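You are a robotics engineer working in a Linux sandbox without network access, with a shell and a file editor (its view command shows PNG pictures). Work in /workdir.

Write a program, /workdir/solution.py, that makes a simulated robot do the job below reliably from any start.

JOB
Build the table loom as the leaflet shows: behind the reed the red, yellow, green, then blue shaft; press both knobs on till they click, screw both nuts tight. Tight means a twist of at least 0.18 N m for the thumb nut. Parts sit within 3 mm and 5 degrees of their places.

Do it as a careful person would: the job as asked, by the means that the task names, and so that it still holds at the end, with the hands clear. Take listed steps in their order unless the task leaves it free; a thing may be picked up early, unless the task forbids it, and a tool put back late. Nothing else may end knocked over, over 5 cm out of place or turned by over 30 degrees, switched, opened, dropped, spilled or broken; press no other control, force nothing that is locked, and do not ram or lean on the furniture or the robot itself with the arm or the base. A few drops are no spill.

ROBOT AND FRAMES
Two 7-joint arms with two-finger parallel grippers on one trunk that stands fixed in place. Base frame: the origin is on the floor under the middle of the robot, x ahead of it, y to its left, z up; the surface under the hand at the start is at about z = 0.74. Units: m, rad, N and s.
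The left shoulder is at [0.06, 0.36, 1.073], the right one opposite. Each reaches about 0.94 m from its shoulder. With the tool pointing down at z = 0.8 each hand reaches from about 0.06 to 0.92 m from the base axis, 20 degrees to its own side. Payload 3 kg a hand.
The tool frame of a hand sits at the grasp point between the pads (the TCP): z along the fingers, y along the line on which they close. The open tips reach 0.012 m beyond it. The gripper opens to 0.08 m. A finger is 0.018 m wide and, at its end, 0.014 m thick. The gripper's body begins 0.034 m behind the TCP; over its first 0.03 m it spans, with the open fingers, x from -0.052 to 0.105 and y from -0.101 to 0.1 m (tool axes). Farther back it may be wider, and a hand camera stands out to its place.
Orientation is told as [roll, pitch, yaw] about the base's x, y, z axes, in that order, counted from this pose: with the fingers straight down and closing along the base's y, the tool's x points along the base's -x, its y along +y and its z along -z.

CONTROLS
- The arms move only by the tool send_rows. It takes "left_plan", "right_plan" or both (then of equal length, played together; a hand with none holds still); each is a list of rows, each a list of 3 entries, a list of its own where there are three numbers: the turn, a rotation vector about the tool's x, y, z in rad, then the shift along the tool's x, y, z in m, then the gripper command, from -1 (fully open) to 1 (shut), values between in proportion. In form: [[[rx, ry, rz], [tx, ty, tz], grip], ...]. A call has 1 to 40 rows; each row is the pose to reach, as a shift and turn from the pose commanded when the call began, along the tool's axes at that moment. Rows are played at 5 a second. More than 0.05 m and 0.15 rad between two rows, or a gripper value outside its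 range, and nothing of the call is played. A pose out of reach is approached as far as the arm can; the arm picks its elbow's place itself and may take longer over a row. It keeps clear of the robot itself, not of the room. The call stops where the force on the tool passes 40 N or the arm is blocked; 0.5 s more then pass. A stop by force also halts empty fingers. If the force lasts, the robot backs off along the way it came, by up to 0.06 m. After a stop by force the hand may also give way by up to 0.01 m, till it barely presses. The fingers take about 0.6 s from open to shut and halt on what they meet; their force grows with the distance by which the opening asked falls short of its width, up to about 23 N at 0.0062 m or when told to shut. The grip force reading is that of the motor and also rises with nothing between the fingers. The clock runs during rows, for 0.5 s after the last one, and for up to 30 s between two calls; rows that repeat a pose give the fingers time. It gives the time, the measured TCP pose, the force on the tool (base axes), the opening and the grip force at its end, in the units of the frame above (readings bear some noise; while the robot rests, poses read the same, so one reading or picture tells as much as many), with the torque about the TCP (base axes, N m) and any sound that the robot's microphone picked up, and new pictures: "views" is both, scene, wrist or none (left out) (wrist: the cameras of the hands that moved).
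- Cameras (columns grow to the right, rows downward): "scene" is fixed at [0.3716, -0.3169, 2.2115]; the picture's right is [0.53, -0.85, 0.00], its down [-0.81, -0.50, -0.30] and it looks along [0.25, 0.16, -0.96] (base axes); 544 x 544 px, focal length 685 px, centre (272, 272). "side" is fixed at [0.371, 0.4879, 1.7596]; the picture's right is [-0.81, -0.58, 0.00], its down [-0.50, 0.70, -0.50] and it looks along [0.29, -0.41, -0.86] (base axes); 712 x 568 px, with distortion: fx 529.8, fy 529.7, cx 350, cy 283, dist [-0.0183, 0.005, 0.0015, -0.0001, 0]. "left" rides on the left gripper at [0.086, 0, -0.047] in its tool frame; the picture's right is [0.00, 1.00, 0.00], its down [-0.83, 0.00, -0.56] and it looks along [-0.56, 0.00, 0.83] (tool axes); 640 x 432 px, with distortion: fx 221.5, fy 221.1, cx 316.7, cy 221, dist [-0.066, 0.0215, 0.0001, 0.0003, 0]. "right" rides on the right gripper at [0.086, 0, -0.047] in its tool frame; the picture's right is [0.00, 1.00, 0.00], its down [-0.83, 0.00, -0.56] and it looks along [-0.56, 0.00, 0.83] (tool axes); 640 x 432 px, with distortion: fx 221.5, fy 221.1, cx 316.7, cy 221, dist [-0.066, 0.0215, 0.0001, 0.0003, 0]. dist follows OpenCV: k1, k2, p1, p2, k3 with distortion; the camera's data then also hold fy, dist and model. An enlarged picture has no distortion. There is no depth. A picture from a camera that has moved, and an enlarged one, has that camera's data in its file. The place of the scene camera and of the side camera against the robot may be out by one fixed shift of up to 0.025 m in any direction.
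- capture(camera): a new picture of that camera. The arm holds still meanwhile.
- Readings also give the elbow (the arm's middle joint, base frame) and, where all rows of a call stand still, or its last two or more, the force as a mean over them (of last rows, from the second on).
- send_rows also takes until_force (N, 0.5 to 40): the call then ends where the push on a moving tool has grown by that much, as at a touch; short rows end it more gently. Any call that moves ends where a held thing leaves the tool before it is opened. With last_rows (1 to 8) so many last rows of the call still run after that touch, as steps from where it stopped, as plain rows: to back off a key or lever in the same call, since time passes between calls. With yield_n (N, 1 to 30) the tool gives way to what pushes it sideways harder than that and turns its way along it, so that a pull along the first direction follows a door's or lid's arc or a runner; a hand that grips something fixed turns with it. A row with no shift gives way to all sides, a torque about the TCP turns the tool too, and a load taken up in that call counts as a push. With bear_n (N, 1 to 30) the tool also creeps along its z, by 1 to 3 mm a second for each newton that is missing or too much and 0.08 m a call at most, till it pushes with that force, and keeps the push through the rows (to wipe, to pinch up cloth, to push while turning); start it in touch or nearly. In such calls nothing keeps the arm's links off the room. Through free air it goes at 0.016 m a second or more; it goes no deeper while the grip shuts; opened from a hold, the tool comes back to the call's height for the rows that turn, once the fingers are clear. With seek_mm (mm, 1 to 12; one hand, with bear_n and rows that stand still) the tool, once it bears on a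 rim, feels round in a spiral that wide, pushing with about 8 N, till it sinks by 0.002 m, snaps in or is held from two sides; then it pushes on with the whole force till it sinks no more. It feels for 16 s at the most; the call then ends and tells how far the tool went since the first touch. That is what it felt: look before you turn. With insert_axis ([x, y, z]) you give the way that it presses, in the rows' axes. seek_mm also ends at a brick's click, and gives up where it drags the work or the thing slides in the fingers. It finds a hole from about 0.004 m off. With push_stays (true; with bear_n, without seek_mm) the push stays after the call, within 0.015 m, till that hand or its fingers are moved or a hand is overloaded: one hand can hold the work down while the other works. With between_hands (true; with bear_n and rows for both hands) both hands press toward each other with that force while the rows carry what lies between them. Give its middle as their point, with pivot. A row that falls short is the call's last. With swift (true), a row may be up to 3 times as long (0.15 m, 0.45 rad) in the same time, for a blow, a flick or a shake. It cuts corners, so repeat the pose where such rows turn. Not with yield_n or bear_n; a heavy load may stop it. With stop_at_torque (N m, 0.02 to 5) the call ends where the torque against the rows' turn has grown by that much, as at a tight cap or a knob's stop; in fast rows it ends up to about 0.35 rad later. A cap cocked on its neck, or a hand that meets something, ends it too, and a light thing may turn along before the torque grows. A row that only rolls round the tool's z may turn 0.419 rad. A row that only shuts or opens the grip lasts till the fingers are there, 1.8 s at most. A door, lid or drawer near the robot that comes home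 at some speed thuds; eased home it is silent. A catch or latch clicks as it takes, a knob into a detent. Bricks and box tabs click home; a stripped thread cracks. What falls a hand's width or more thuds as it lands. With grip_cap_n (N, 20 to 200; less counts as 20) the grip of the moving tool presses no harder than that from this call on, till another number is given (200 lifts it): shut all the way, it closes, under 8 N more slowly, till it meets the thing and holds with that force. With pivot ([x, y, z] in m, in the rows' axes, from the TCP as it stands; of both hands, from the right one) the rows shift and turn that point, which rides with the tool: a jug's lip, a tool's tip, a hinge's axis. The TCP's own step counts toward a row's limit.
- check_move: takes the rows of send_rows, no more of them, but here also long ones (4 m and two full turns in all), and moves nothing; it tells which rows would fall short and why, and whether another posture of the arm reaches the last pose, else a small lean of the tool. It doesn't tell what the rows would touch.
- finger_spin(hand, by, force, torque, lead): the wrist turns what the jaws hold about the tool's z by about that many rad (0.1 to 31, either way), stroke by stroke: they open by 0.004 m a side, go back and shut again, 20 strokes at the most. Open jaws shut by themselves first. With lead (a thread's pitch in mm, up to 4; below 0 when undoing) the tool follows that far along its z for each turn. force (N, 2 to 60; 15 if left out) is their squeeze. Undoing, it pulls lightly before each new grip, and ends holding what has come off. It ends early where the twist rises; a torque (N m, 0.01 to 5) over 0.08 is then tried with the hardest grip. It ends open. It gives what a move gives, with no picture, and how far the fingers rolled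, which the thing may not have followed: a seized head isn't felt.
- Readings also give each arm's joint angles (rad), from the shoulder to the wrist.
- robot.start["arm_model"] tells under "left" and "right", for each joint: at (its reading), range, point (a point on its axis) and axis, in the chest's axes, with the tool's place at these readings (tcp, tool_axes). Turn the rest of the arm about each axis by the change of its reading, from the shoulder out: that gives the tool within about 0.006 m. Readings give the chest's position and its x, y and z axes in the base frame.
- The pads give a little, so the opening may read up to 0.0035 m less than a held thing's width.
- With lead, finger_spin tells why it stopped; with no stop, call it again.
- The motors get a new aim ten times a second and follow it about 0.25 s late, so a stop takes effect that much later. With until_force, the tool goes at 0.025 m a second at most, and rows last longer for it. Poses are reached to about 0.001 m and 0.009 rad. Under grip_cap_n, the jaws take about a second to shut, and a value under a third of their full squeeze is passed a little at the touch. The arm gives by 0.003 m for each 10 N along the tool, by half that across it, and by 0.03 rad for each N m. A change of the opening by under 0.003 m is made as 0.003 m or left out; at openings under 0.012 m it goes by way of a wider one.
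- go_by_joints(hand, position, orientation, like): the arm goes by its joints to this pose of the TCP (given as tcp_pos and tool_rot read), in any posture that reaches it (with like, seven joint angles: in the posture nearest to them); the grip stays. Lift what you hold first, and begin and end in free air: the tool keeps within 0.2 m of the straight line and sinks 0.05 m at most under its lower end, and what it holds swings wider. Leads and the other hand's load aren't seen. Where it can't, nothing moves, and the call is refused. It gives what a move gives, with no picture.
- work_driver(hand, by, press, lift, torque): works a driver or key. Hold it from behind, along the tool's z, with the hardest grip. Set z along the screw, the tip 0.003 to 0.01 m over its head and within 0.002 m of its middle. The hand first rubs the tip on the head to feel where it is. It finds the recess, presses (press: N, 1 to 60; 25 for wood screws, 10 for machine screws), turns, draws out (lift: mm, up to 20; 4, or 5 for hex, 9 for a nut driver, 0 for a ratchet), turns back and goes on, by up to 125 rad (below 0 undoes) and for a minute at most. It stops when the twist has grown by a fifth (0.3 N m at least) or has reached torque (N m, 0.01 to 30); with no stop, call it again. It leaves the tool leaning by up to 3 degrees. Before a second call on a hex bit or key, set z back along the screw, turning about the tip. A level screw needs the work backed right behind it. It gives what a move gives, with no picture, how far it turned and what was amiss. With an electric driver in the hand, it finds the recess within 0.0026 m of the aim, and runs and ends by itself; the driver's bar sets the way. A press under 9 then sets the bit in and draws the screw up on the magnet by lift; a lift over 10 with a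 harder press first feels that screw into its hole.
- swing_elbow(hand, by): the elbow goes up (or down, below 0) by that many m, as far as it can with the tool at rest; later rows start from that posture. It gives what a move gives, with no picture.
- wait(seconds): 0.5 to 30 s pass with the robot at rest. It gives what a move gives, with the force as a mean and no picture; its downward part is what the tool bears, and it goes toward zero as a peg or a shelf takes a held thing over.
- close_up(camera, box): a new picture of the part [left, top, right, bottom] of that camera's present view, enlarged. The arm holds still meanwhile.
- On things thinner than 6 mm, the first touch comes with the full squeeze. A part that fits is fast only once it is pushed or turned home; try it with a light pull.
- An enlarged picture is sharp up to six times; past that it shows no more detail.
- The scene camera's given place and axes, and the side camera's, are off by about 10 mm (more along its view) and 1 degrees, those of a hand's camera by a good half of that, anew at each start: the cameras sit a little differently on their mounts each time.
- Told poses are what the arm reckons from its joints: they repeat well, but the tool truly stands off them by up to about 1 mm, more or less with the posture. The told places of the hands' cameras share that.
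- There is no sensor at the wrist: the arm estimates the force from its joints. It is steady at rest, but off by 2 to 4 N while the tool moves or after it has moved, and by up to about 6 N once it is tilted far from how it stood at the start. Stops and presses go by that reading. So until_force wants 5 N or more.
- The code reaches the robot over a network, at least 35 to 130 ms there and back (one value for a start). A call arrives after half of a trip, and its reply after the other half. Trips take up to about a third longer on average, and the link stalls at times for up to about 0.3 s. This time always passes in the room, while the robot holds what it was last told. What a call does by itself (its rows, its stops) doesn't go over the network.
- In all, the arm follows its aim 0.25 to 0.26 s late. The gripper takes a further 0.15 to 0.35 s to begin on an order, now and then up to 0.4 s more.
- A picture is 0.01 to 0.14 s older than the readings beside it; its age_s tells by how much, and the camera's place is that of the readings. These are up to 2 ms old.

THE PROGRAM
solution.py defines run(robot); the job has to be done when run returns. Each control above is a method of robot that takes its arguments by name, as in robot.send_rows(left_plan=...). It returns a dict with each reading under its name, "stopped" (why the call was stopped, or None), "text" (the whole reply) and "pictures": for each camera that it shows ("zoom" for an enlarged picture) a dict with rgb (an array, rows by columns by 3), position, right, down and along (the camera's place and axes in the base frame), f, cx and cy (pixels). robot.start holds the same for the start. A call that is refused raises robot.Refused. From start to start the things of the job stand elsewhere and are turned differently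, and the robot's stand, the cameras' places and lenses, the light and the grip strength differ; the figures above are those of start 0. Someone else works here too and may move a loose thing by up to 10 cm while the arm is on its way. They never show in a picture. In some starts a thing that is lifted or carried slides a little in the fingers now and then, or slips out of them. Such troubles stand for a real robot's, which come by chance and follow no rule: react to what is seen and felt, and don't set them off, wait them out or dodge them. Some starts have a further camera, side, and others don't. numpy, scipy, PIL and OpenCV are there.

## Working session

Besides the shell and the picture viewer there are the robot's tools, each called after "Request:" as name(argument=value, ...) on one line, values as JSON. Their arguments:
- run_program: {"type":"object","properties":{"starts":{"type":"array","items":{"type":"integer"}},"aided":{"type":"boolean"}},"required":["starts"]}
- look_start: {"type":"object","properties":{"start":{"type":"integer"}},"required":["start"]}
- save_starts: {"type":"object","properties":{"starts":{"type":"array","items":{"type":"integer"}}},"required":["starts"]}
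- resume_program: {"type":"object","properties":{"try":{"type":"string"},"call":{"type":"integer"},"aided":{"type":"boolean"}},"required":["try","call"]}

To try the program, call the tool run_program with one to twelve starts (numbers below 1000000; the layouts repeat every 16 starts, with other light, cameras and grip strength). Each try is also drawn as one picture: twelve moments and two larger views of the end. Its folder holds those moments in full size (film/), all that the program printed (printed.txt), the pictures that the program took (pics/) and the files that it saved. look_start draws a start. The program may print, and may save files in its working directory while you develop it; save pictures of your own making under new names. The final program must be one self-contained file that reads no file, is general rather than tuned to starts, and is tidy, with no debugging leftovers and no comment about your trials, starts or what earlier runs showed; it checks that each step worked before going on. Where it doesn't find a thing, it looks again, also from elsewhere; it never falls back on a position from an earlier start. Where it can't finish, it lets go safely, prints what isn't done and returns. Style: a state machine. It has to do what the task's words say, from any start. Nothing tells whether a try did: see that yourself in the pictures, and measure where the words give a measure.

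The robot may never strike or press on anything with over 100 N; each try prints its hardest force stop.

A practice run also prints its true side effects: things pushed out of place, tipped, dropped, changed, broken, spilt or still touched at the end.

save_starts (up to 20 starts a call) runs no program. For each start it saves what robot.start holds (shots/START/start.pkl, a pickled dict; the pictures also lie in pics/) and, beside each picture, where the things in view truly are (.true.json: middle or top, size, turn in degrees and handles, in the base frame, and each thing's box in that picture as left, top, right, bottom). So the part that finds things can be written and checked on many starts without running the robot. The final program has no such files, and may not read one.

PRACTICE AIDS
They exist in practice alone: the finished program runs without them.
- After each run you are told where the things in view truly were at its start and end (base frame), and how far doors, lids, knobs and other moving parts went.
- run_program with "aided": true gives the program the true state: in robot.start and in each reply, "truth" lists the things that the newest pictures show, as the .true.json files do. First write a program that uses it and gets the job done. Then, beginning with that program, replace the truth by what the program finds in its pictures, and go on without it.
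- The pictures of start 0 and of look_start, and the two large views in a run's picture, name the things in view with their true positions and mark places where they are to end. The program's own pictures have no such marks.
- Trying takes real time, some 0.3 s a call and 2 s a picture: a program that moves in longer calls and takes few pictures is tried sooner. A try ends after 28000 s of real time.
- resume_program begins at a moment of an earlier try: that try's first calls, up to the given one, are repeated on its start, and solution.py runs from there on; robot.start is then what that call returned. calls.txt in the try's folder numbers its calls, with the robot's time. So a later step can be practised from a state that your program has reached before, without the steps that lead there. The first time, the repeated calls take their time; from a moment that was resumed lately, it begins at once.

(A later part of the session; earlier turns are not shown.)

```bash
cd /workdir && cat src/40_arm* src/50_bench*
```

```text
# ---------------------------------------------------------------- the arms

FINGERS_DOWN = np.diag([-1.0, 1.0, -1.0, 1.0])
FULL_OPEN = 0.08
SHUT = 0.0
WRIST_BACK, WRIST_ASIDE, WRIST_REACH = 0.207, 0.088, 0.715
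UPPER_ARM, FOREARM = 0.327, 0.393
FINGER = [(18, 13.5, (-6, 12)), (19, 17, (-11, -6)), (20, 21, (-18, -11)), (22, 26, (-34, -18))]
HAND_BODY = [
    block(40, 202, (-107, -34)), block((-52, 0), 36, (-85, -45)), block((72, 112), 30, (-86, -49)),
    block((0, 90), 20, (-110, -70)), block(96, 96, (-170, -107)), block(130, 130, (-270, -150))]


class Setback(Exception):
    """A step did not work out; the state machine may try it again."""


def finger_boxes(opening):
    gap = opening / 2 / MM
    return [block(wide, (s * gap, s * (gap + thick)), span) for s in (-1, 1) for wide, thick, span in FINGER]


def hand_boxes(opening):
    return np.array(finger_boxes(opening) + HAND_BODY)


def tool_at(point, yaw=0.0, tilt=0.0):
    """Fingers down, turned by yaw; a positive tilt leans them towards the camera's side."""
    return upright(*point, yaw) @ FINGERS_DOWN @ turn(y=tilt)


class Arm:
    """One arm with its gripper and camera."""

    def __init__(self, robot, name):
        self.robot, self.name = robot, name
        self.sign = 1 if name == "left" else -1
        start = robot.start
        self.shoulder = np.array(start["chest position"]) + start["arm_model"][name]["point"][1]
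        self.told = ""
        self.read(start)
        self.aim = self.pose
        self.opening = FULL_OPEN
        picture = start["pictures"][name]
        self.frame = np.array(picture["rgb"].shape[1::-1], float)
        self.optics = picture["f"], np.array([picture["cx"], picture["cy"]]), picture.get("dist", (0, 0))
        self.lens = inverse(self.pose) @ View(picture).told
        self.mount, self.white = np.eye(4), np.zeros(3)
        self.home = tool_at((0.36, 0.5 * self.sign, 1.1))
        self.load, self.held, self.other = None, None, None
        self.shunned = []

    def read(self, reply):
        name = self.name
        self.pose = shift(*reply[name + "_tcp_pos"])
        self.pose[:3, :3] = Rotation.from_euler("xyz", reply[name + "_tool_rot"]).as_matrix()
        self.pose = self.pose @ FINGERS_DOWN
        self.force = np.array(reply[name + "_ft_force"])
        self.torque = np.array(reply[name + "_wrist_torque"])
        self.width = reply[name + "_gripper_width"]
        self.told += reply["text"]
        return reply

    @property
    def point(self):
        return self.pose[:3, 3]

    @property
    def bereft(self):
        """Whether the fingers have lost their load."""
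        return bool(self.load) and self.width < 0.5 * self.load.grasp.width

    def slack(self, pose):
        """How far a tool pose lies inside the arm's reach."""
        span = pose[:3, 3] - WRIST_BACK * pose[:3, 2] - self.shoulder
        along = span @ pose[:3, 2]
        return WRIST_REACH - np.hypot(np.sqrt(span @ span - along ** 2) - WRIST_ASIDE, along)

    def limb(self, pose):
        """Boxes round the wrist and the forearm, with the elbow up, and the pose of their frame."""
        x, y, _ = apply(inverse(pose), self.shoulder)
        frame = pose @ turn(z=np.arctan2(y, x))
        wrist = np.array([WRIST_ASIDE, 0, -WRIST_BACK])
        span = self.shoulder - apply(frame, wrist)
        length, ahead = np.linalg.norm(span), unit(span)
        along = min(FOREARM, (length ** 2 + FOREARM ** 2 - UPPER_ARM ** 2) / (2 * length))
        to_elbow = along * ahead + np.sqrt(FOREARM ** 2 - along ** 2) * unit(UP - ahead * ahead[2])
        middles = wrist + np.outer([0, 0.25, 0.5], to_elbow @ frame[:3, :3])
        return middles[:, None] + block(100, 150, 100), frame

    def drawn_in(self, pose):
        """The pose itself or, if that is out of reach, the first one in reach on the way to the shoulder."""
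        inward = unit((self.shoulder - pose[:3, 3]) * (1 - UP))
        for _ in range(8):
            pose = shift(*inward * max(0.0, -self.slack(pose))) @ pose
        return pose

    def winding(self, pose):
        """How far the last joint stands from the middle of its range, and the yaw unwound to suit."""
        span = pose[:3, 3] - WRIST_BACK * pose[:3, 2] - self.shoulder
        middle = np.arctan2(span[1], span[0]) - self.sign * 45 * DEG
        wound = wrap(np.arctan2(-pose[0, 1], pose[1, 1]) - middle)
        return wound, middle + wound

    def between(self, a, b, step=0.04, swing=0.13):
        """Poses on the straight way from a to b, which yaw the way round that the wrist allows."""
        yaws = [self.winding(pose)[1] for pose in (a, b)]
        if apart(a, b)[1] < 30 * DEG:
            yaws[1] = yaws[0] + wrap(yaws[1] - yaws[0])
        leans = [turn(z=-yaw) @ pose for yaw, pose in zip(yaws, (a, b))]
        angle = np.hypot(yaws[1] - yaws[0], apart(*leans)[1])
        count = max(1, int(np.ceil(max(apart(a, b)[0] / step, angle / swing))))
        poses = []
        for share in np.arange(1, count + 1) / count:
            pose = turn(z=yaws[0] + share * (yaws[1] - yaws[0])) @ blend(*leans, share)
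            pose[:3, 3] = a[:3, 3] + share * (b[:3, 3] - a[:3, 3])
            poses.append(pose)
        return poses

    def through(self, start, goals, **pace):
        return [pose for a, b in zip([start] + list(goals), goals) for pose in self.between(a, b, **pace)]

    def plan(self, poses):
        steps = [untwist(inverse(self.aim) @ pose) for pose in poses]
        grip = float(np.clip(1 - 2 * self.opening / FULL_OPEN, -1, 1))
        return {self.name + "_plan": [[s[3:].tolist(), s[:3].tolist(), grip] for s in steps]}

    def play(self, poses, **options):
        """Sends poses as rows, counted from the last aim. Returns why the arm stopped, or None."""
        while poses:
            count = 1
            while count < min(40, len(poses)) and apart(self.aim, poses[count])[1] < 2.7:
                count += 1
            reply = self.read(self.robot.send_rows(**self.plan(poses[:count]), **options))
            self.other.read(reply)
            self.aim, poses = self.pose if reply["stopped"] else poses[count - 1], poses[count:]
            if self.bereft:
                raise Setback(f"the {self.load.name} has slipped out of the fingers")
            if "limit" in (reply["stopped"] or ""):
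                raise Setback(f"the {self.name} hand has run into something")
            if reply["stopped"]:
                return reply["stopped"]
        return None

    def go(self, *goals, step=0.04, **options):
        """Moves through free air, taking out the error that the last move left."""
        self.aim = self.pose
        poses = self.through(self.pose, goals, step=step)
        stopped = self.play(poses + poses[-1:], **options)
        if not stopped and 0.002 < apart(self.pose, goals[-1])[0] < 0.03:
            self.aim = self.pose
            stopped = self.play([goals[-1]] * 2, **options)
        return stopped

    def centre(self, point, goal):
        """Shifts the tool until a point that rides with it lies on the z axis of goal, as nearly as the arm steps."""
        for _ in range(4):
            off = apply(inverse(goal) @ self.pose, point)[:2]
            if np.abs(off).max() < 0.0005:
                return
            self.play([shift(*goal[:3, :2] @ (-off * (np.abs(off) > 0.0003))) @ self.aim])

    def close_in(self, goal, force=10):
        """Goes the last way to a pose slowly. Returns why it stopped short, or None."""
        return self.play(self.between(self.aim, goal, step=0.005) + [goal], until_force=force)

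    def jaws(self, opening, **options):
        self.opening = opening
        self.play([self.aim] * 2, **options)

    def spin(self, angle, pitch, torque):
        """Turns what lies between the fingers. Returns how far they rolled and whether the twist stopped them."""
        reply = self.read(self.robot.finger_spin(hand=self.name, by=angle, lead=pitch / MM, torque=torque))
        self.aim, self.opening = self.pose, self.width
        return reply["fingers rolled"], "twist" in (reply["stopped"] or "")

    def unwind(self):
        """Goes home by the joints, into the posture that the arm had at the start."""
        angles = Rotation.from_matrix((self.home @ FINGERS_DOWN)[:3, :3]).as_euler("xyz")
        self.read(self.robot.go_by_joints(hand=self.name, position=self.home[:3, 3].tolist(), orientation=angles.tolist(),
                                          like=self.robot.start[self.name + "_joint angles"]))
        self.aim = self.pose

    def look(self, points, most=5.0):
        """An enlarged picture that holds the points as far as the camera sees them."""
        focal, centre, bend = self.optics
        seen = apply(inverse(self.pose @ self.lens @ self.mount), np.asarray(points))
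        rays = np.clip(seen[:, :2] / np.maximum(seen[:, 2:], 0.01), -1.6, 1.6)
        square = np.sum(rays ** 2, 1, keepdims=True)
        pixels = rays * (1 + bend[0] * square + bend[1] * square ** 2) * focal + centre
        low, high = np.clip([pixels.min(0) - 8, pixels.max(0) + 8], 0, self.frame)
        half = self.frame / 2 * np.clip(np.max((high - low) / self.frame), 1 / most, 1)
        middle = np.clip((low + high) / 2, half, self.frame - half)
        reply = self.robot.close_up(camera=self.name, box=np.r_[middle - half, middle + half].tolist())
        view = View(reply["pictures"]["zoom"], self.mount)
        view.white = self.white
        view.own = [(Shape(finger_boxes(self.width) + HAND_BODY[:1]), self.pose)]
        if self.load:
            view.load = [(self.load.shape, self.pose @ self.held)]
        return view


# ---------------------------------------------------------------- the loom and the bench

FRAME = ("side", "beam", "post", "top")


class Seat:
    """A place in the loom, in mm in the base's frame, for a kind of part.

    depth is the way from the first possible touch to the place; hosts name the seats that carry it.
    """

    def __init__(self, name, kind, at, depth, hosts=(), yaw=0, pitch=0, drop=0):
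        self.name, self.kind, self.hosts = name, kind, hosts
        self.pose = upright(*np.array(at) * MM, yaw * DEG) @ turn(y=pitch * DEG)
        self.depth, self.drop = depth * MM, drop * MM
        self.part = None


def leaflet():
    """The steps of the leaflet in their order; the seats within one step may be filled in any order."""
    ends = (("left", -1), ("right", 1))
    sides, posts = ("left side", "right side"), ("left post", "right post")
    rollers = (("cloth", -92), ("warp", 92))
    return [
        [Seat(end + " side", "side", (113 * s, 0, 10), 16, yaw=90) for end, s in ends],
        [Seat(use + " roller", use + " roller", (0, y, 79), 36, sides) for use, y in rollers],
        [Seat(use + " knob", "knob", (123, y, 79), 19, (use + " roller",), pitch=90) for use, y in rollers],
        [Seat(end + " beam", "beam", (0, y, 94), 10, sides) for end, y in (("front", -132), ("back", 132))],
        [Seat(end + " post", "post", (87 * s, 14, 10), 16, yaw=90 * s) for end, s in ends],
        *[[Seat(paint + " shaft", paint + " shaft", (0, 24 * k - 22, 62), 114, posts)] for k, paint in enumerate(SHAFT_ORDER)],
        [Seat("castle top", "castle top", (0, 14, 176), 28, posts)],
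        [Seat(end + " nut", "nut", (91 * s, 14, 192), 12, (end + " post",), drop=6) for end, s in ends],
        [Seat("reed", "reed", (0, -58, 10), 16, drop=10.5)],
        [Seat("reed cap", "reed cap", (0, -58, 135), 10, ("reed",))],
    ]


class Part:
    """One part of the loom, loose or in its seat."""

    def __init__(self, name, pose):
        self.name, self.kind, self.pose = name, KINDS[name], pose
        self.shape, self.grasp = self.kind.shape, GRASPS[self.kind.form]
        self.seat, self.place = None, None


class Bench:
    """What is known of the table and of the things on it."""

    def __init__(self, bounds, base):
        self.bounds = bounds
        (front, right), (_, left) = bounds / MM
        self.table = Shape([block((front, 2000), (right, left), (TABLE_Z / MM - 100, TABLE_Z / MM))]), np.eye(4)
        self.base = Part("base", base)
        self.base.place = np.eye(4)
        self.parts, self.stands = [self.base], []
        self.free = np.zeros([len(np.arange(low, high, GRAIN)) for low, high in bounds.T], bool)

    def named(self, name):
        return [part for part in self.parts if part.name == name]

    def hosts(self, seat):
        return [part for part in self.parts if part.seat and part.seat.name in seat.hosts]

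    def actual(self, seat, place):
        """Where a place in the base's frame is to be found, as the hosts of its seat stand."""
        moved = [inverse(self.base.pose) @ host.pose @ inverse(host.place) for host in self.hosts(seat)]
        if len(moved) == 2:
            mouth = apply(place, seat.depth * UP)
            touch = np.array([(host.place[0, 3], *mouth[1:]) for host in self.hosts(seat)])
            off = np.array([apply(change, point) for change, point in zip(moved, touch)]) - touch
            yaw = (off[1, 1] - off[0, 1]) / (touch[1, 0] - touch[0, 0])
            moved = [shift(*mouth + off.mean(0)) @ turn(z=yaw) @ shift(*-mouth)]
        return self.base.pose @ (moved or [np.eye(4)])[0] @ place

    def frame(self):
        """The base with the fitted parts that have next to no play in it."""
        return [self.base] + [part for part in self.parts if part.seat and part.kind.form in FRAME]

    def whole(self):
        return Group([(part.shape, part.place) for part in self.frame()])

    def unfitted(self):
        return self.solids(self.base, *(part for part in self.parts if part.seat))

    def loose(self, name):
        return [part for part in self.named(name) if not part.seat]

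    def lacking(self):
        return [name for name, kind in KINDS.items() if len(self.named(name)) < kind.count]

    def solids(self, *but):
        return [(part.shape, part.pose) for part in self.parts if part not in but] + self.stands

    def room(self, *but):
        return Room(self.solids(*but) + [self.table])

    def add(self, name, pose):
        part = Part(name, pose)
        self.parts.append(part)
        stand = STANDS.get(part.kind.form)
        if stand and all(apart(pose, known)[0] > 0.02 for _, known in self.stands):
            self.stands.append((stand, pose))
        return part

    def workplace(self):
        """Where the base has yet to go: square at the table's front, beside the stands. None once it is there."""
        yaw = np.sign(yaw_of(self.base.pose)) * np.pi / 2
        beside = max(apply(pose, shape.corners)[:, 1].max() for shape, pose in self.stands)
        goal = upright(self.bounds[0, 0] + 0.095, beside + 0.19, TABLE_Z, yaw)
        distance, angle = apart(self.base.pose, goal)
        return None if any(part.seat for part in self.parts) or (distance < 0.018 and angle < 3 * DEG) else goal

    def foreseen(self, steps, part):
        """The bench as it will be when the turn of a part has come, and the seats that are open to it."""
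        later, goal = copy.copy(self), self.workplace()
        later.parts = [known if known is part else copy.copy(known) for known in self.parts]
        later.base = later.parts[0]
        later.base.pose = self.base.pose if goal is None else goal
        for step in steps:
            seats = [seat for seat in step if seat.kind == part.name]
            if seats:
                return later, seats
            for seat in step:
                for other in later.loose(seat.kind)[:1]:
                    other.pose, other.seat = later.base.pose @ seat.pose, seat

    def move_base(self, pose):
        """The base is found at pose, and with it all that is fitted."""
        change = pose @ inverse(self.base.pose)
        for part in self.parts:
            if part.seat or part is self.base:
                part.pose = change @ part.pose

    def cells(self, solids, margin=0.0):
        """The cells of the table's map that lie under solids, or under the hull of each group of them."""
        covered = np.zeros(self.free.shape, np.uint8)
        for group in solids:
            hull = cv2.convexHull(np.vstack([footprint(shape, pose, self.bounds[0]) for shape, pose in group]))
            cv2.fillConvexPoly(covered, hull, 1)
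            cv2.polylines(covered, [hull], True, 1, 1 + 2 * int(margin / GRAIN))
        return covered > 0
```

```bash
cd /workdir && cat src/60_plan*
```

```text
# ---------------------------------------------------------------- choosing hand and grip

FINGER_ROOM = (0.009, 0.006, 0.0035)
BACK_OFF = 0.07
MOST_WINDING = 148 * DEG
AWKWARD = 4.0
DETOUR = 12.0


class Grasp:
    """How a form of part may be held: across its width, at a height and an offset along it (mm), with a tilt.

    Far offsets are not firm enough for fitting. Leans and rolls let the hand come at a slant to take the part.
    rooms are the gaps that the open fingers may keep; shortfall is by how much they may stop early.
    """

    def __init__(self, width, heights, offsets=(0,), tilts=(0,), leans=(0,), spins=2, rolls=(0,), places=(shift(),),
                 rooms=FINGER_ROOM, shortfall=2):
        self.width, self.leans, self.rooms, self.shortfall = width * MM, np.array(leans) * DEG, rooms, shortfall * MM
        self.spins = [turn(z=2 * np.pi * k / spins) for k in range(spins)]
        self.rolls = [turn(x=roll * DEG) for roll in rolls]
        self.grips = []
        for (rank, height), offset, tilt in itertools.product(enumerate(heights), offsets, tilts):
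            cost = 0.3 * rank + (offset / 30) ** 2 + (tilt / 25) ** 2
            for place, yaw in itertools.product(places, (0, np.pi)[:1 + (spins == 1)]):
                self.grips.append((cost, abs(offset) <= 40, place @ tool_at((offset * MM, 0, height * MM), yaw, tilt * DEG)))
        self.grips.sort(key=first)


def first(option):
    return option[0]


def both_ways(*values):
    return (0,) + tuple(sign * value for value in values for sign in (1, -1))


GRASPS = {
    "base": Grasp(36.6, (25.5, 28), both_ways(18, 32), both_ways(10, 20, 30), spins=1,
                  places=pair(lambda s: upright(0.1167 * s, 0.014, 0, 90 * DEG))),
    "side": Grasp(16, (88, 94), both_ways(15), both_ways(10, 20, 30, 38)),
    "post": Grasp(22, (157, 164), both_ways(14, 28, 40), both_ways(10, 20, 30, 40, 48), both_ways(8), spins=1),
    "beam": Grasp(16, (16, 19), both_ways(20, 40, 70, 95), both_ways(10, 20, 30)),
    "top": Grasp(44, (14.5, 17), both_ways(20, 40, 70), both_ways(10, 20, 30)),
    "cap": Grasp(22, (27, 28.5), both_ways(20, 40, 65), both_ways(10, 20, 30)),
    "shaft": Grasp(6, (101, 104), (-12,), both_ways(10), both_ways(4, 8, 12, 16)),
    "reed": Grasp(8, (139,), both_ways(15, 30), both_ways(10), both_ways(6, 12, 16, 20, 24)),
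    "roller": Grasp(31, (1, 2.5), both_ways(15), both_ways(10, 20), spins=1, rolls=both_ways(10, 12, 13, 14, 15, 16),
                    rooms=FINGER_ROOM + (0.001,), shortfall=7),
    "knob": Grasp(33, (17, 19), (0,), (0, 15, 30, 40, 45, 50), spins=24),
    "nut": Grasp(25, (14.5, 16.5), (0,), both_ways(15, 30), spins=12),
}


def raised(pose, height):
    return shift(z=height) @ pose


def backed(tool, way):
    return tool @ shift(z=-way)


def strain(arm, room, tools, opening):
    """What it costs to have the hand at all of these poses; infinite where it cannot be there."""
    slack = min(arm.slack(tool) for tool in tools)
    wound = abs(arm.winding(tools[0])[0])
    slant = np.arccos(min(1, -tools[0][2, 2]))
    if slack < 0 or wound > MOST_WINDING or slant > 56 * DEG:
        return np.inf
    cost = 2 * np.exp(-slack / 0.015) + (wound / MOST_WINDING) ** 6 + slant ** 2
    for pose in arm.shunned:
        distance, angle = apart(pose, tools[0])
        cost += 6 * np.exp(-(distance / 0.15) ** 2 - (angle / 0.3) ** 2)
    hand = hand_boxes(opening)
    for wanted, placed in ((0.002, [(hand, tool) for tool in tools]), (0.004, [(np.array(HAND_BODY), tools[0])]),
                           (0.01, [arm.limb(tools[0])])):
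        gap = 5 * wanted
        for boxes, pose in placed:
            gap = room.gap(boxes, pose, gap)
            if gap < 0:
                return np.inf
        cost += 3 * np.exp(-gap / wanted)
    return cost


class Move:
    """One hand takes a part by a grip and brings it to a goal: a seat or a free spot."""

    def __init__(self, cost, arm, part, grip, taking, goal):
        self.cost, self.arm, self.part, self.grip, self.goal = cost, arm, part, grip, goal
        self.spin, self.lean, self.opening = taking
        self.origin = part.pose
        self.seat, self.place = None, None
        self.attempts, self.turns, self.proven = 0, 0.0, False

    def tool(self):
        return taking_tool(self.origin, self.grip, self.spin, self.lean)

    def fill(self):
        """Takes the part to be in its seat."""
        self.part.pose, self.part.seat, self.part.place, self.seat.part = self.goal, self.seat, self.place, self.part


def taking_tool(pose, grip, spin, lean):
    """The tool's pose on a standing part. With a lean the fingers pinch it at a slant, and deeper, as it will sag."""
    return pose @ spin @ shift(*grip[:3, 3] - 0.035 * lean ** 2 * UP) @ turn(x=lean) @ shift(*-grip[:3, 3]) @ grip


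def best_taking(arm, bench, part, pose, grip):
    """The cheapest way to take a part that stands at pose: its cost, and spin, lean and opening."""
    grasp, best = part.grasp, (np.inf, None)
    others, holding = bench.room(part), hand_boxes(grasp.width)
    for spin in (spin @ roll for spin in grasp.spins for roll in grasp.rolls):
        room = None
        for lean in grasp.leans:
            tool = taking_tool(pose, grip, spin, lean)
            tools, lifted = [tool, backed(tool, 0.02), backed(tool, 0.045)], raised(tool, 0.02)
            if (lean / 0.15) ** 2 > best[0] or any(arm.slack(t) < 0 for t in tools + [lifted]):
                continue
            if others.gap(holding, lifted, 0.002) < 0.002:
                continue
            room = room or Room(bench.solids(part) + [bench.table, (part.shape, pose @ spin)])
            for spare in grasp.rooms:
                opening = grasp.width + 2 * spare + 0.024 * abs(np.sin(lean))
                cost = strain(arm, room, tools, opening) + (lean / 0.15) ** 2
                if cost < best[0]:
                    best = cost, (spin, lean, opening)
    return best


def best_putting(arm, bench, part, goal, grip, seat=None):
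    """The cheapest way to put a held part at goal: its cost, and the goal as the part is to be turned."""
    grasp, best = part.grasp, (np.inf, None)
    if seat and part.name == "nut" and grip[2, 2] > -0.999:
        return best
    if seat and part.name == "knob" and goal[1, 2] * arm.sign < 0:
        return best
    room, (drop, depth) = bench.room(part), (seat.drop, seat.depth) if seat else (0, 0.01)
    for spin in grasp.spins:
        tools = [goal @ spin @ shift(z=way) @ grip for way in (drop, (drop + depth) / 2, depth + 0.01)]
        cost = strain(arm, room, tools + [backed(tools[0], 0.03)], grasp.width + 2 * grasp.rooms[-1])
        if cost < best[0]:
            best = cost, goal @ spin
    return best


# An option is a tuple of cost, hand, grip and what has been worked out for it. Lists of options are sorted by cost.

def holds(arms, part, any_grip=False):
    return [(cost, arm, grip, None) for cost, firm, grip in part.grasp.grips if firm or any_grip for arm in arms]


def worked_out(options, work):
    """The options for which work(hand, grip) finds a way, with the cost of that way added."""
    ways = [(cost, arm, grip, *work(arm, grip)) for cost, arm, grip, _ in options]
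    return sorted(((cost + extra, arm, grip, way) for cost, arm, grip, extra, way in ways if extra < np.inf), key=first)


def cheapest(options, work):
    """The option that costs least together with the way that work finds for it: that cost, the option and the way."""
    best = np.inf, None, None
    for option in options:
        if option[0] >= best[0]:
            break
        extra, way = work(*option[1:3])
        best = min(best, (option[0] + extra, option, way), key=first)
    return best


def taker(bench, part, pose):
    return lambda arm, grip: best_taking(arm, bench, part, pose, grip)


def putter(bench, part, goal, seat=None):
    return lambda arm, grip: best_putting(arm, bench, part, goal, grip, seat)


def ways_to_seat(arms, bench, part, seat):
    return worked_out(holds(arms, part), putter(bench, part, bench.base.pose @ seat.pose, seat))


def best_move(bench, part, puttings):
    """The move for the cheapest way to put a part by which it can also be taken, or None."""
    cost, option, taking = cheapest(puttings, taker(bench, part, part.pose))
    return option and Move(cost, option[1], part, option[2], taking, option[3])


def viewpoint(arm, room, part, tool):
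    """A pose behind the one that takes a part, from which the camera sees the part's near end."""
    behind = backed(tool, BACK_OFF)
    ends = apply(part.pose, part.shape.bounds * (1, 0, 0) + part.shape.bounds[1, 2] * UP)
    for notch in range(6):
        pose = arm.drawn_in(shift(*0.012 * notch * behind[:3, 0] * (1 - UP)) @ behind @ turn(y=6 * DEG * notch))
        seen = apply(inverse(pose @ arm.lens), ends)
        if np.all(seen[:, 1] > -0.75 * seen[:, 2]) and strain(arm, room, [pose], arm.opening) < np.inf:
            return pose
    return arm.drawn_in(behind)


def vantages(arm, room, mouth):
    """Poses of the tool on one level: over the mouth of a seat, then where the camera sees past the load."""
    part, spots = arm.load, [(0, 0)]
    if not part.kind.round:
        eye = (inverse(arm.held) @ arm.lens)[:3, 3]
        along = np.sign(eye[0]) * (min(part.shape.bounds[1, 0], 0.115) + 0.02 - abs(eye[0]))
        half, top = part.shape.bounds[1, 1:]
        aside = np.clip(half * (eye[2] + 0.035) / (eye[2] - top) + 0.015, 0.045, 0.075)
        spots += [(along, side * aside) for side in (-1, 1)]
    hand = hand_boxes(arm.width)
    for level in np.arange(0.035, 0.2, 0.015):
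        tools = [arm.drawn_in(mouth @ shift(*spot, level) @ inverse(arm.held)) for spot in spots]
        way = arm.through(tools[0], tools[1:] + tools[:1], step=0.015)
        if all(min(room.gap(hand, tool), room.gap(part.shape.filled, tool @ arm.held)) > 0.012 for tool in way):
            break
    return tools


def backing_tool(arm, bench, roller):
    """Where shut fingers stand against the short end of a roller's axle."""
    end = upright(*apply(roller.pose, np.array([-0.123, 0, 0])), yaw_of(bench.base.pose))
    tools = [end @ turn(x=lean) @ turn(y=-5 * DEG) @ tool_at((-0.009, 0, 0.003), yaw)
             for yaw in (0, np.pi) for lean in np.array(both_ways(10, 20, 30)) * DEG]
    room = bench.room()
    return min(tools, key=lambda tool: strain(arm, room, [shift(*-0.005 * end[:3, 0]) @ tool], SHUT))


def spots_to_park(bench, later, part):
    """Upright poses on the table that have room around them now and on a later bench, nearest to the part first."""
    grain, margin = 0.03, 0.022
    taken = [[solid] for solid in bench.solids(part) + later.solids(part)]
    blocked = ~bench.free | bench.cells(taken + [[(b.base.shape, b.base.pose) for b in (bench, later)]], margin)
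    blocked[:5], blocked[:, :10], blocked[:, -10:] = True, True, True
    front, right = bench.bounds[0] + (0.012 + part.shape.bounds[1, 1], 0.0)
    yaws = [0] if part.kind.round else np.arange(0, np.pi * (1 + part.kind.flips), np.pi / 4)
    poses = [upright(x, y, TABLE_Z, yaw) for x in np.arange(front, 0.9, grain)
             for y in np.arange(right, bench.bounds[1, 1], grain) for yaw in yaws]
    for pose in sorted(poses, key=lambda pose: np.linalg.norm(pose[:3, 3] - part.pose[:3, 3])):
        corners = apply(pose, part.shape.corners)[:, :2]
        if np.all((corners > bench.bounds[0]) & (corners < bench.bounds[1])):
            if not (bench.cells([[(part.shape, pose)]]) & blocked).any():
                yield pose


def parking_move(bench, later, part, takings, onward):
    """A move to a free spot from which, on the later bench, one of the onward options can follow; or None."""
    best, found = None, 0
    for spot in spots_to_park(bench, later, part):
        cost, option, goal = cheapest(takings, putter(bench, part, spot))
        prospect = cheapest(onward, taker(later, part, spot))[0] if option else np.inf
        if prospect < DETOUR + AWKWARD:
            cost += prospect + 4 * apart(spot, part.pose)[0]
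            if not best or cost < best.cost:
                best = Move(cost, option[1], part, option[2], option[3], goal)
            found += 1 if prospect < DETOUR else 0.2
            if found >= 10:
                break
    return best


def resting_place(arm, bench, origin):
    """Where a hand can set its load down: where it came from, else in another stand or on the table."""
    part = arm.load
    stands = [pose for shape, pose in bench.stands if shape is STANDS.get(part.kind.form)]
    free = [pose for pose in stands if all(apart(pose, other.pose)[0] > 0.02 for other in bench.parts)]
    for goal in itertools.chain([origin], free, spots_to_park(bench, bench, part)):
        putting = best_putting(arm, bench, part, goal, inverse(arm.held))[1]
        if putting is not None:
            return putting
    return origin


def clearing_move(arms, bench, steps):
    """Parks a part that lies in the way of the base, or that would be hard to take when its turn comes."""
    base, goal = bench.base, bench.workplace()
    swept = bench.cells([] if goal is None else [[(base.shape, base.pose), (base.shape, goal)]], 0.008)
    for part in bench.parts:
        if part is base or part.seat or part.kind.form in STANDS:
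            continue
        later, seats = bench.foreseen(steps, part)
        in_way = (bench.cells([[(part.shape, part.pose)]]) & swept).any()
        cost = np.inf if in_way else cheapest(holds(arms, part), taker(later, part, part.pose))[0]
        if cost > AWKWARD:
            takings = worked_out(holds(arms, part, any_grip=True), taker(bench, part, part.pose))
            if takings and takings[0][0] < cost - 2:
                onward = [option for seat in seats for option in ways_to_seat(arms, later, part, seat)]
                onward += [(DETOUR + option[0], *option[1:]) for option in holds(arms, part)]
                move = parking_move(bench, later, part, takings, sorted(onward, key=first))
                if move:
                    return move
    return None


def drawing_move(arms, bench):
    """The move that draws the base to where the hands reach all of the loom; None once it is there."""
    base, goal = bench.base, bench.workplace()
    return None if goal is None else best_move(bench, base, worked_out(holds(arms, base), putter(bench, base, goal)))


def fitting_move(arms, bench, seats):
    """A move for the hardest of the seats that a part can go to directly, else to a spot on the way; or None."""
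    direct, relays = [], []
    for seat in seats:
        parts = bench.loose(seat.kind)
        options = ways_to_seat(arms, bench, parts[0], seat) if parts else []
        moves = [move for move in (best_move(bench, part, options) for part in parts) if move]
        for move in sorted(moves, key=lambda move: move.cost)[:1]:
            move.seat, move.place = seat, inverse(bench.base.pose) @ move.goal
            direct.append(move)
        relays += [(part, options) for part in parts if options and part.kind.form not in STANDS]
    if direct:
        return max(direct, key=lambda move: move.cost)
    for part, options in relays:
        takings = worked_out(holds(arms, part, any_grip=True), taker(bench, part, part.pose))
        move = parking_move(bench, bench, part, takings, options)
        if move:
            return move
    return None
```

```bash
cd /workdir && cat src/70_hands*
```

```text
# ---------------------------------------------------------------- moving about and looking

CARRY_ROOM = 0.03
LOOKOUT = 1.04
SURE = 0.45


def patch(y, half, xs=(0.45, 1.05)):
    """The corners of a strip across the table."""
    return [(x, y + side * half, TABLE_Z) for x in xs for side in (-1, 1)]


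class Hands:
    """Both arms at the bench: their ways through free air and what their cameras find."""

    def __init__(self, robot):
        self.robot = robot
        self.arms = [Arm(robot, name) for name in HANDS]
        self.arms[0].other, self.arms[1].other = self.arms[::-1]
        self.bench, self.lost = None, None

    def route(self, arm, goal):
        """The lowest way up, across and down that keeps hand and load clear of the known things."""
        if not self.bench:
            return [goal]
        room, hand = self.bench.room(arm.load), hand_boxes(arm.width)

        def gap(tool):
            gaps = [room.gap(hand, tool), room.gap(*arm.limb(tool))]
            if arm.load:
                gaps.append(room.gap(arm.load.shape.filled, tool @ arm.held))
            return min(gaps)

        start, best = arm.pose, (-np.inf, None)
        ends = gap(start), gap(goal)
        for level in min(start[2, 3], goal[2, 3]) + np.arange(0, 0.42, 0.03):
            tops = [arm.drawn_in(raised(end, max(0, level - end[2, 3]))) for end in (start, goal)]
            legs = ((start, tops[0], ends[0]), (*tops, CARRY_ROOM), (tops[1], goal, ends[1]))
            lack = min(gap(tool) - min(needed, CARRY_ROOM) for a, b, needed in legs
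                       for tool in arm.between(a, b, step=0.02))
            if lack > best[0] + 0.001:
                best = lack, tops + [goal]
            if lack > -0.002:
                break
        return best[1]

    def travel(self, arm, goal):
        """Takes a hand to a pose in free air, after sending the other one out of the way."""
        idle = arm.other
        if apart(idle.pose, idle.home)[0] > 0.05:
            self.cross(idle, idle.home)
        self.cross(arm, goal)

    def cross(self, arm, goal):
        if apart(arm.pose, goal)[0] < 0.03 and apart(arm.pose, goal)[1] < 0.1:
            stopped = arm.go(goal, step=0.015)
        else:
            stopped = arm.go(*self.route(arm, goal), step=0.035 if arm.load else 0.045)
        distance, angle = apart(arm.pose, goal)
        if stopped or distance > 0.01 or angle > 0.08:
            arm.shunned.append(goal)
            raise Setback(f"the {arm.name} hand did not get to its place: {stopped or 'out of reach'}")

    def squeeze(self, arm, way):
        """Moves one hand by a short way and the other by as much against it. Returns the force between them."""
        goals = {arm: shift(*way) @ arm.aim, arm.other: shift(*-way) @ arm.other.aim}
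        plans = [hand.plan([goal] * 2) for hand, goal in goals.items()]
        reply = self.robot.send_rows(**plans[0], **plans[1])
        for hand, goal in goals.items():
            hand.read(reply)
            hand.aim = hand.pose if reply["stopped"] else goal
        return (arm.other.force - arm.force) @ unit(way) / 2

    def look_from_above(self, y, half=0.2):
        """A view straight down on a strip of the table, by the nearer hand."""
        arm = self.arms[int(y < 0)]
        self.travel(arm, arm.drawn_in(tool_at((0.72, y, 1.16), np.pi, 28 * DEG)))
        return arm.look(patch(y, half))

    def look_from_front(self, y, half=0.22):
        arm = self.arms[int(y < 0)]
        self.travel(arm, arm.drawn_in(tool_at((0.6, y, 1.13))))
        return arm.look(patch(y, half))

    def look_over(self, part):
        """Views of the loom and of one part in it, from above and from two sides."""
        base, (x, y, _) = self.bench.base, part.pose[:3, 3]
        arm, views = self.arms[int(y < base.pose[1, 3] + 0.05)], []
        for ahead, yaw in ((-0.02, 0), (0.02, np.pi)):
            self.travel(arm, arm.drawn_in(tool_at((x + ahead, y, 1.03), yaw * -arm.sign)))
            views += [arm.look(apply(base.pose @ shift(z=0.08), 1.1 * base.shape.corners))]
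            views += [] if part is base else self.study(arm, part.shape, part.pose)
        return views

    def look_around(self, point, half=0.17):
        """Views of what lies about a point, from three sides."""
        arm = max(self.arms, key=lambda arm: arm.slack(tool_at((*point[:2], LOOKOUT))))
        wound, yaw = arm.winding(tool_at((*point[:2], LOOKOUT)))
        views = []
        for third in (-1, 0, 1):
            tool = tool_at((*point[:2], LOOKOUT), yaw - wound + third * 115 * DEG) @ shift(0.05)
            self.travel(arm, arm.drawn_in(tool))
            views.append(arm.look(around((*point[:2], TABLE_Z), half) * (1 - UP) + TABLE_Z * UP))
        return views

    def find_table(self, aside):
        """Looks over the table with both cameras. Returns its bounds and about where the base lies."""
        views = []
        for arm in self.arms:
            y = 0.25 * arm.sign + aside
            self.cross(arm, tool_at((0.6, y, 1.13)))
            wide = arm.look(patch(y, 0.7))
            arm.white = wide.white = table_white(wide)
            views += [wide, arm.look(patch(y, 0.22))]
        bounds = table_bounds(views)
        return bounds, rough_place(views, KINDS["base"], bounds)

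    def calibrate(self, arm, base):
        """Learns how a camera sits on its hand by looking at the base from four sides. Returns the base's pose."""
        shape, s, views = SHAPES["base"], arm.sign, []
        corners = apply(base @ shift(z=0.02), shape.corners * 1.08)
        for x, y, z, yaw, tilt in ((-0.14, -0.03, 1.0, 60, 0), (-0.1, 0, 1.0, 0, 0), (-0.1, 0.04, 1.0, -90, 0),
                                   (-0.09, 0.02, 1.02, -175, 22)):
            self.travel(arm, arm.drawn_in(tool_at((base[0, 3] + x, base[1, 3] + y * s, z), yaw * s * DEG, tilt * DEG)))
            views.append(arm.look(corners))
        for _ in range(2):
            fits = [(np.eye(4), base @ turn(z=flip)) for flip in (0, np.pi)]
            for _ in range(3):
                fits = [calibrate(views, shape, *fit[:2]) for fit in fits]
            mount, pose, merit = max(fits, key=lambda fit: fit[2])
            note("calibrate", str([round(fit[2], 2) for fit in fits]), mount, pose)
            if merit > 0.72:
                arm.mount = mount
                return pose
            base = rough_place(views, KINDS["base"], base[:2, 3] + [[-0.12], [0.12]])
            if base is None:
                break
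        raise Setback(f"the {arm.name} camera does not make out the base")

    def sweep(self, bounds, aside=0.0):
        """Views of the whole table from above and from the front."""
        right, left = bounds[:, 1] + (0.26, -0.16)
        ys = np.linspace(left, right, 5) + aside
        views = []
        for strip in (ys[ys >= 0], ys[ys < 0][::-1]):
            views += [self.look_from_above(y) for y in strip[::-1]]
            views += [self.look_from_front(y) for y in strip[::2]]
        return views

    def spot(self, views, name, bounds=None):
        """Enters in the bench those parts of a kind that it lacks and that the views show."""
        bench, kind = self.bench, KINDS[name]
        if len(bench.named(name)) < kind.count:
            for merit, pose in candidates(views, kind, bench.bounds if bounds is None else bounds, bench.solids()):
                fixed = [solid for solid in bench.solids() if solid[0] is not STANDS.get(kind.form)]
                clear = Room(fixed).gap(kind.shape.filled, pose) > -0.006
                if merit > SURE and clear and len(bench.named(name)) < kind.count:
                    bench.add(name, pose)
        return len(bench.named(name)) == kind.count

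    def find_base(self, views):
        """Looks for the base, with what is fitted in it, about where it was. Tells whether it is found."""
        bench, base = self.bench, self.bench.base
        wide = base.pose[:2, 3] + np.array([[-1], [1]]) * (0.12 + base.kind.margin)
        room = np.ones(plan_view(views[0], views[0].tone, wide, 0)[1].shape, bool)
        guesses = [base.pose] + [pose for view in views for _, pose in propose(view, base.kind, wide, room, 2)]
        fits = []
        for guess in guesses:
            guess = guess @ turn(z=np.pi * (guess[:3, 0] @ base.pose[:3, 0] < 0))
            fits.append(settle(views, bench.whole(), guess, standing(base.shape, 0.008), bench.unfitted()))
        pose, merit = max(fits, key=lambda fit: fit[1])
        note("found base", merit, inverse(base.pose) @ pose, views, [(base.shape, pose)])
        if merit > SURE:
            bench.move_base(pose)
        return merit > SURE

    def study(self, arm, shape, pose):
        """Views of a solid: the whole of it and, where it is long, each end enlarged."""
        views = [arm.look(apply(pose, shape.corners + 0.012 * np.sign(shape.corners - shape.bounds.mean(0))))]
        if shape.bounds[1, 0] > 0.05:
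            for end in shape.bounds[:, 0]:
                near = np.c_[np.clip(shape.corners[:, 0], end - 0.06, end + 0.06), shape.corners[:, 1:]]
                views.append(arm.look(apply(pose, near)))
        return views

    def feel(self, arm):
        """Measures how the load sits between the fingers. Returns how well it is seen."""
        part, best = arm.load, (None, -1)
        view = arm.look(apply(arm.pose @ arm.held, 1.2 * part.shape.corners))
        view.load, others = [], self.bench.solids(part)
        for play in (0.0005, 0.003, 0.009):
            spread = np.array([play, 0.0003, play, 0.002, 10 * play * (part.name != "nut"), 0.003 * (not part.kind.round)])
            fit = settle([view], part.shape, arm.pose @ arm.held, spread, others, inverse(arm.held)[:3, 3])
            best = fit if fit[1] > best[1] + 0.08 else best
            if best[1] > 0.85:
                break
        note("held", best[1], inverse(arm.pose @ arm.held) @ best[0] if best[1] else None)
        if best[1] > SURE:
            arm.held = inverse(arm.pose) @ best[0]
        part.pose = arm.pose @ arm.held
        return best[1]

    def gauge(self, views, seat):
        """Measures where the base and the hosts of a seat stand."""
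        bench, base = self.bench, self.bench.base
        loads = [arm.load for arm in self.arms]
        spread = np.array([0.004, 0.004, 0.001, 0.003, 0.003, 0.02])
        pose, merit = settle(views, bench.whole(), base.pose, spread, bench.solids(*bench.frame(), *loads))
        note("base", merit, inverse(base.pose) @ pose)
        if merit < SURE:
            self.lost = base
            raise Setback("the loom is not where it was")
        bench.move_base(pose)
        for host in bench.hosts(seat):
            spread = np.array([0.0025 if host.kind.form == "roller" else 0.0005, 0.0005, 0.0003, 0.012, 0.002, 0.004])
            pose, seen = settle(views, host.shape, base.pose @ host.place, spread, bench.solids(host, *loads))
            note("host", seen, inverse(base.pose @ host.place) @ pose)
            host.pose = pose if seen > SURE else host.pose

    def examine(self, views, part):
        """Measures a fitted part. Returns its pose, if it is seen, and whether that is in its place."""
        bench, best = self.bench, (None, SURE)
        goal = bench.actual(part.seat, part.place)
        for play in (0.001, 0.003, 0.008):
            spread = np.array([play, 0.001, play, 0.012, 0.02, 0.006])
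            if part.kind.round:
                spread = np.array([0.001, 0.001, play, 0.003, 0.003, 0])
            fit = settle(views, part.shape, goal, spread, bench.solids(part))
            best = fit if fit[1] > best[1] + 0.1 else best
        pose = best[0]
        note("examine", part.seat.name, best[1], None if pose is None else inverse(goal) @ pose, views, [(part.shape, goal if pose is None else pose)])
        if pose is None:
            return None, False
        middle = part.shape.bounds.mean(0)
        off = np.abs(apply(inverse(goal) @ pose, middle) - middle)
        return pose, np.all(off < (0.006, 0.003, 0.003)) and apart(goal, pose)[1] < 3 * DEG
```

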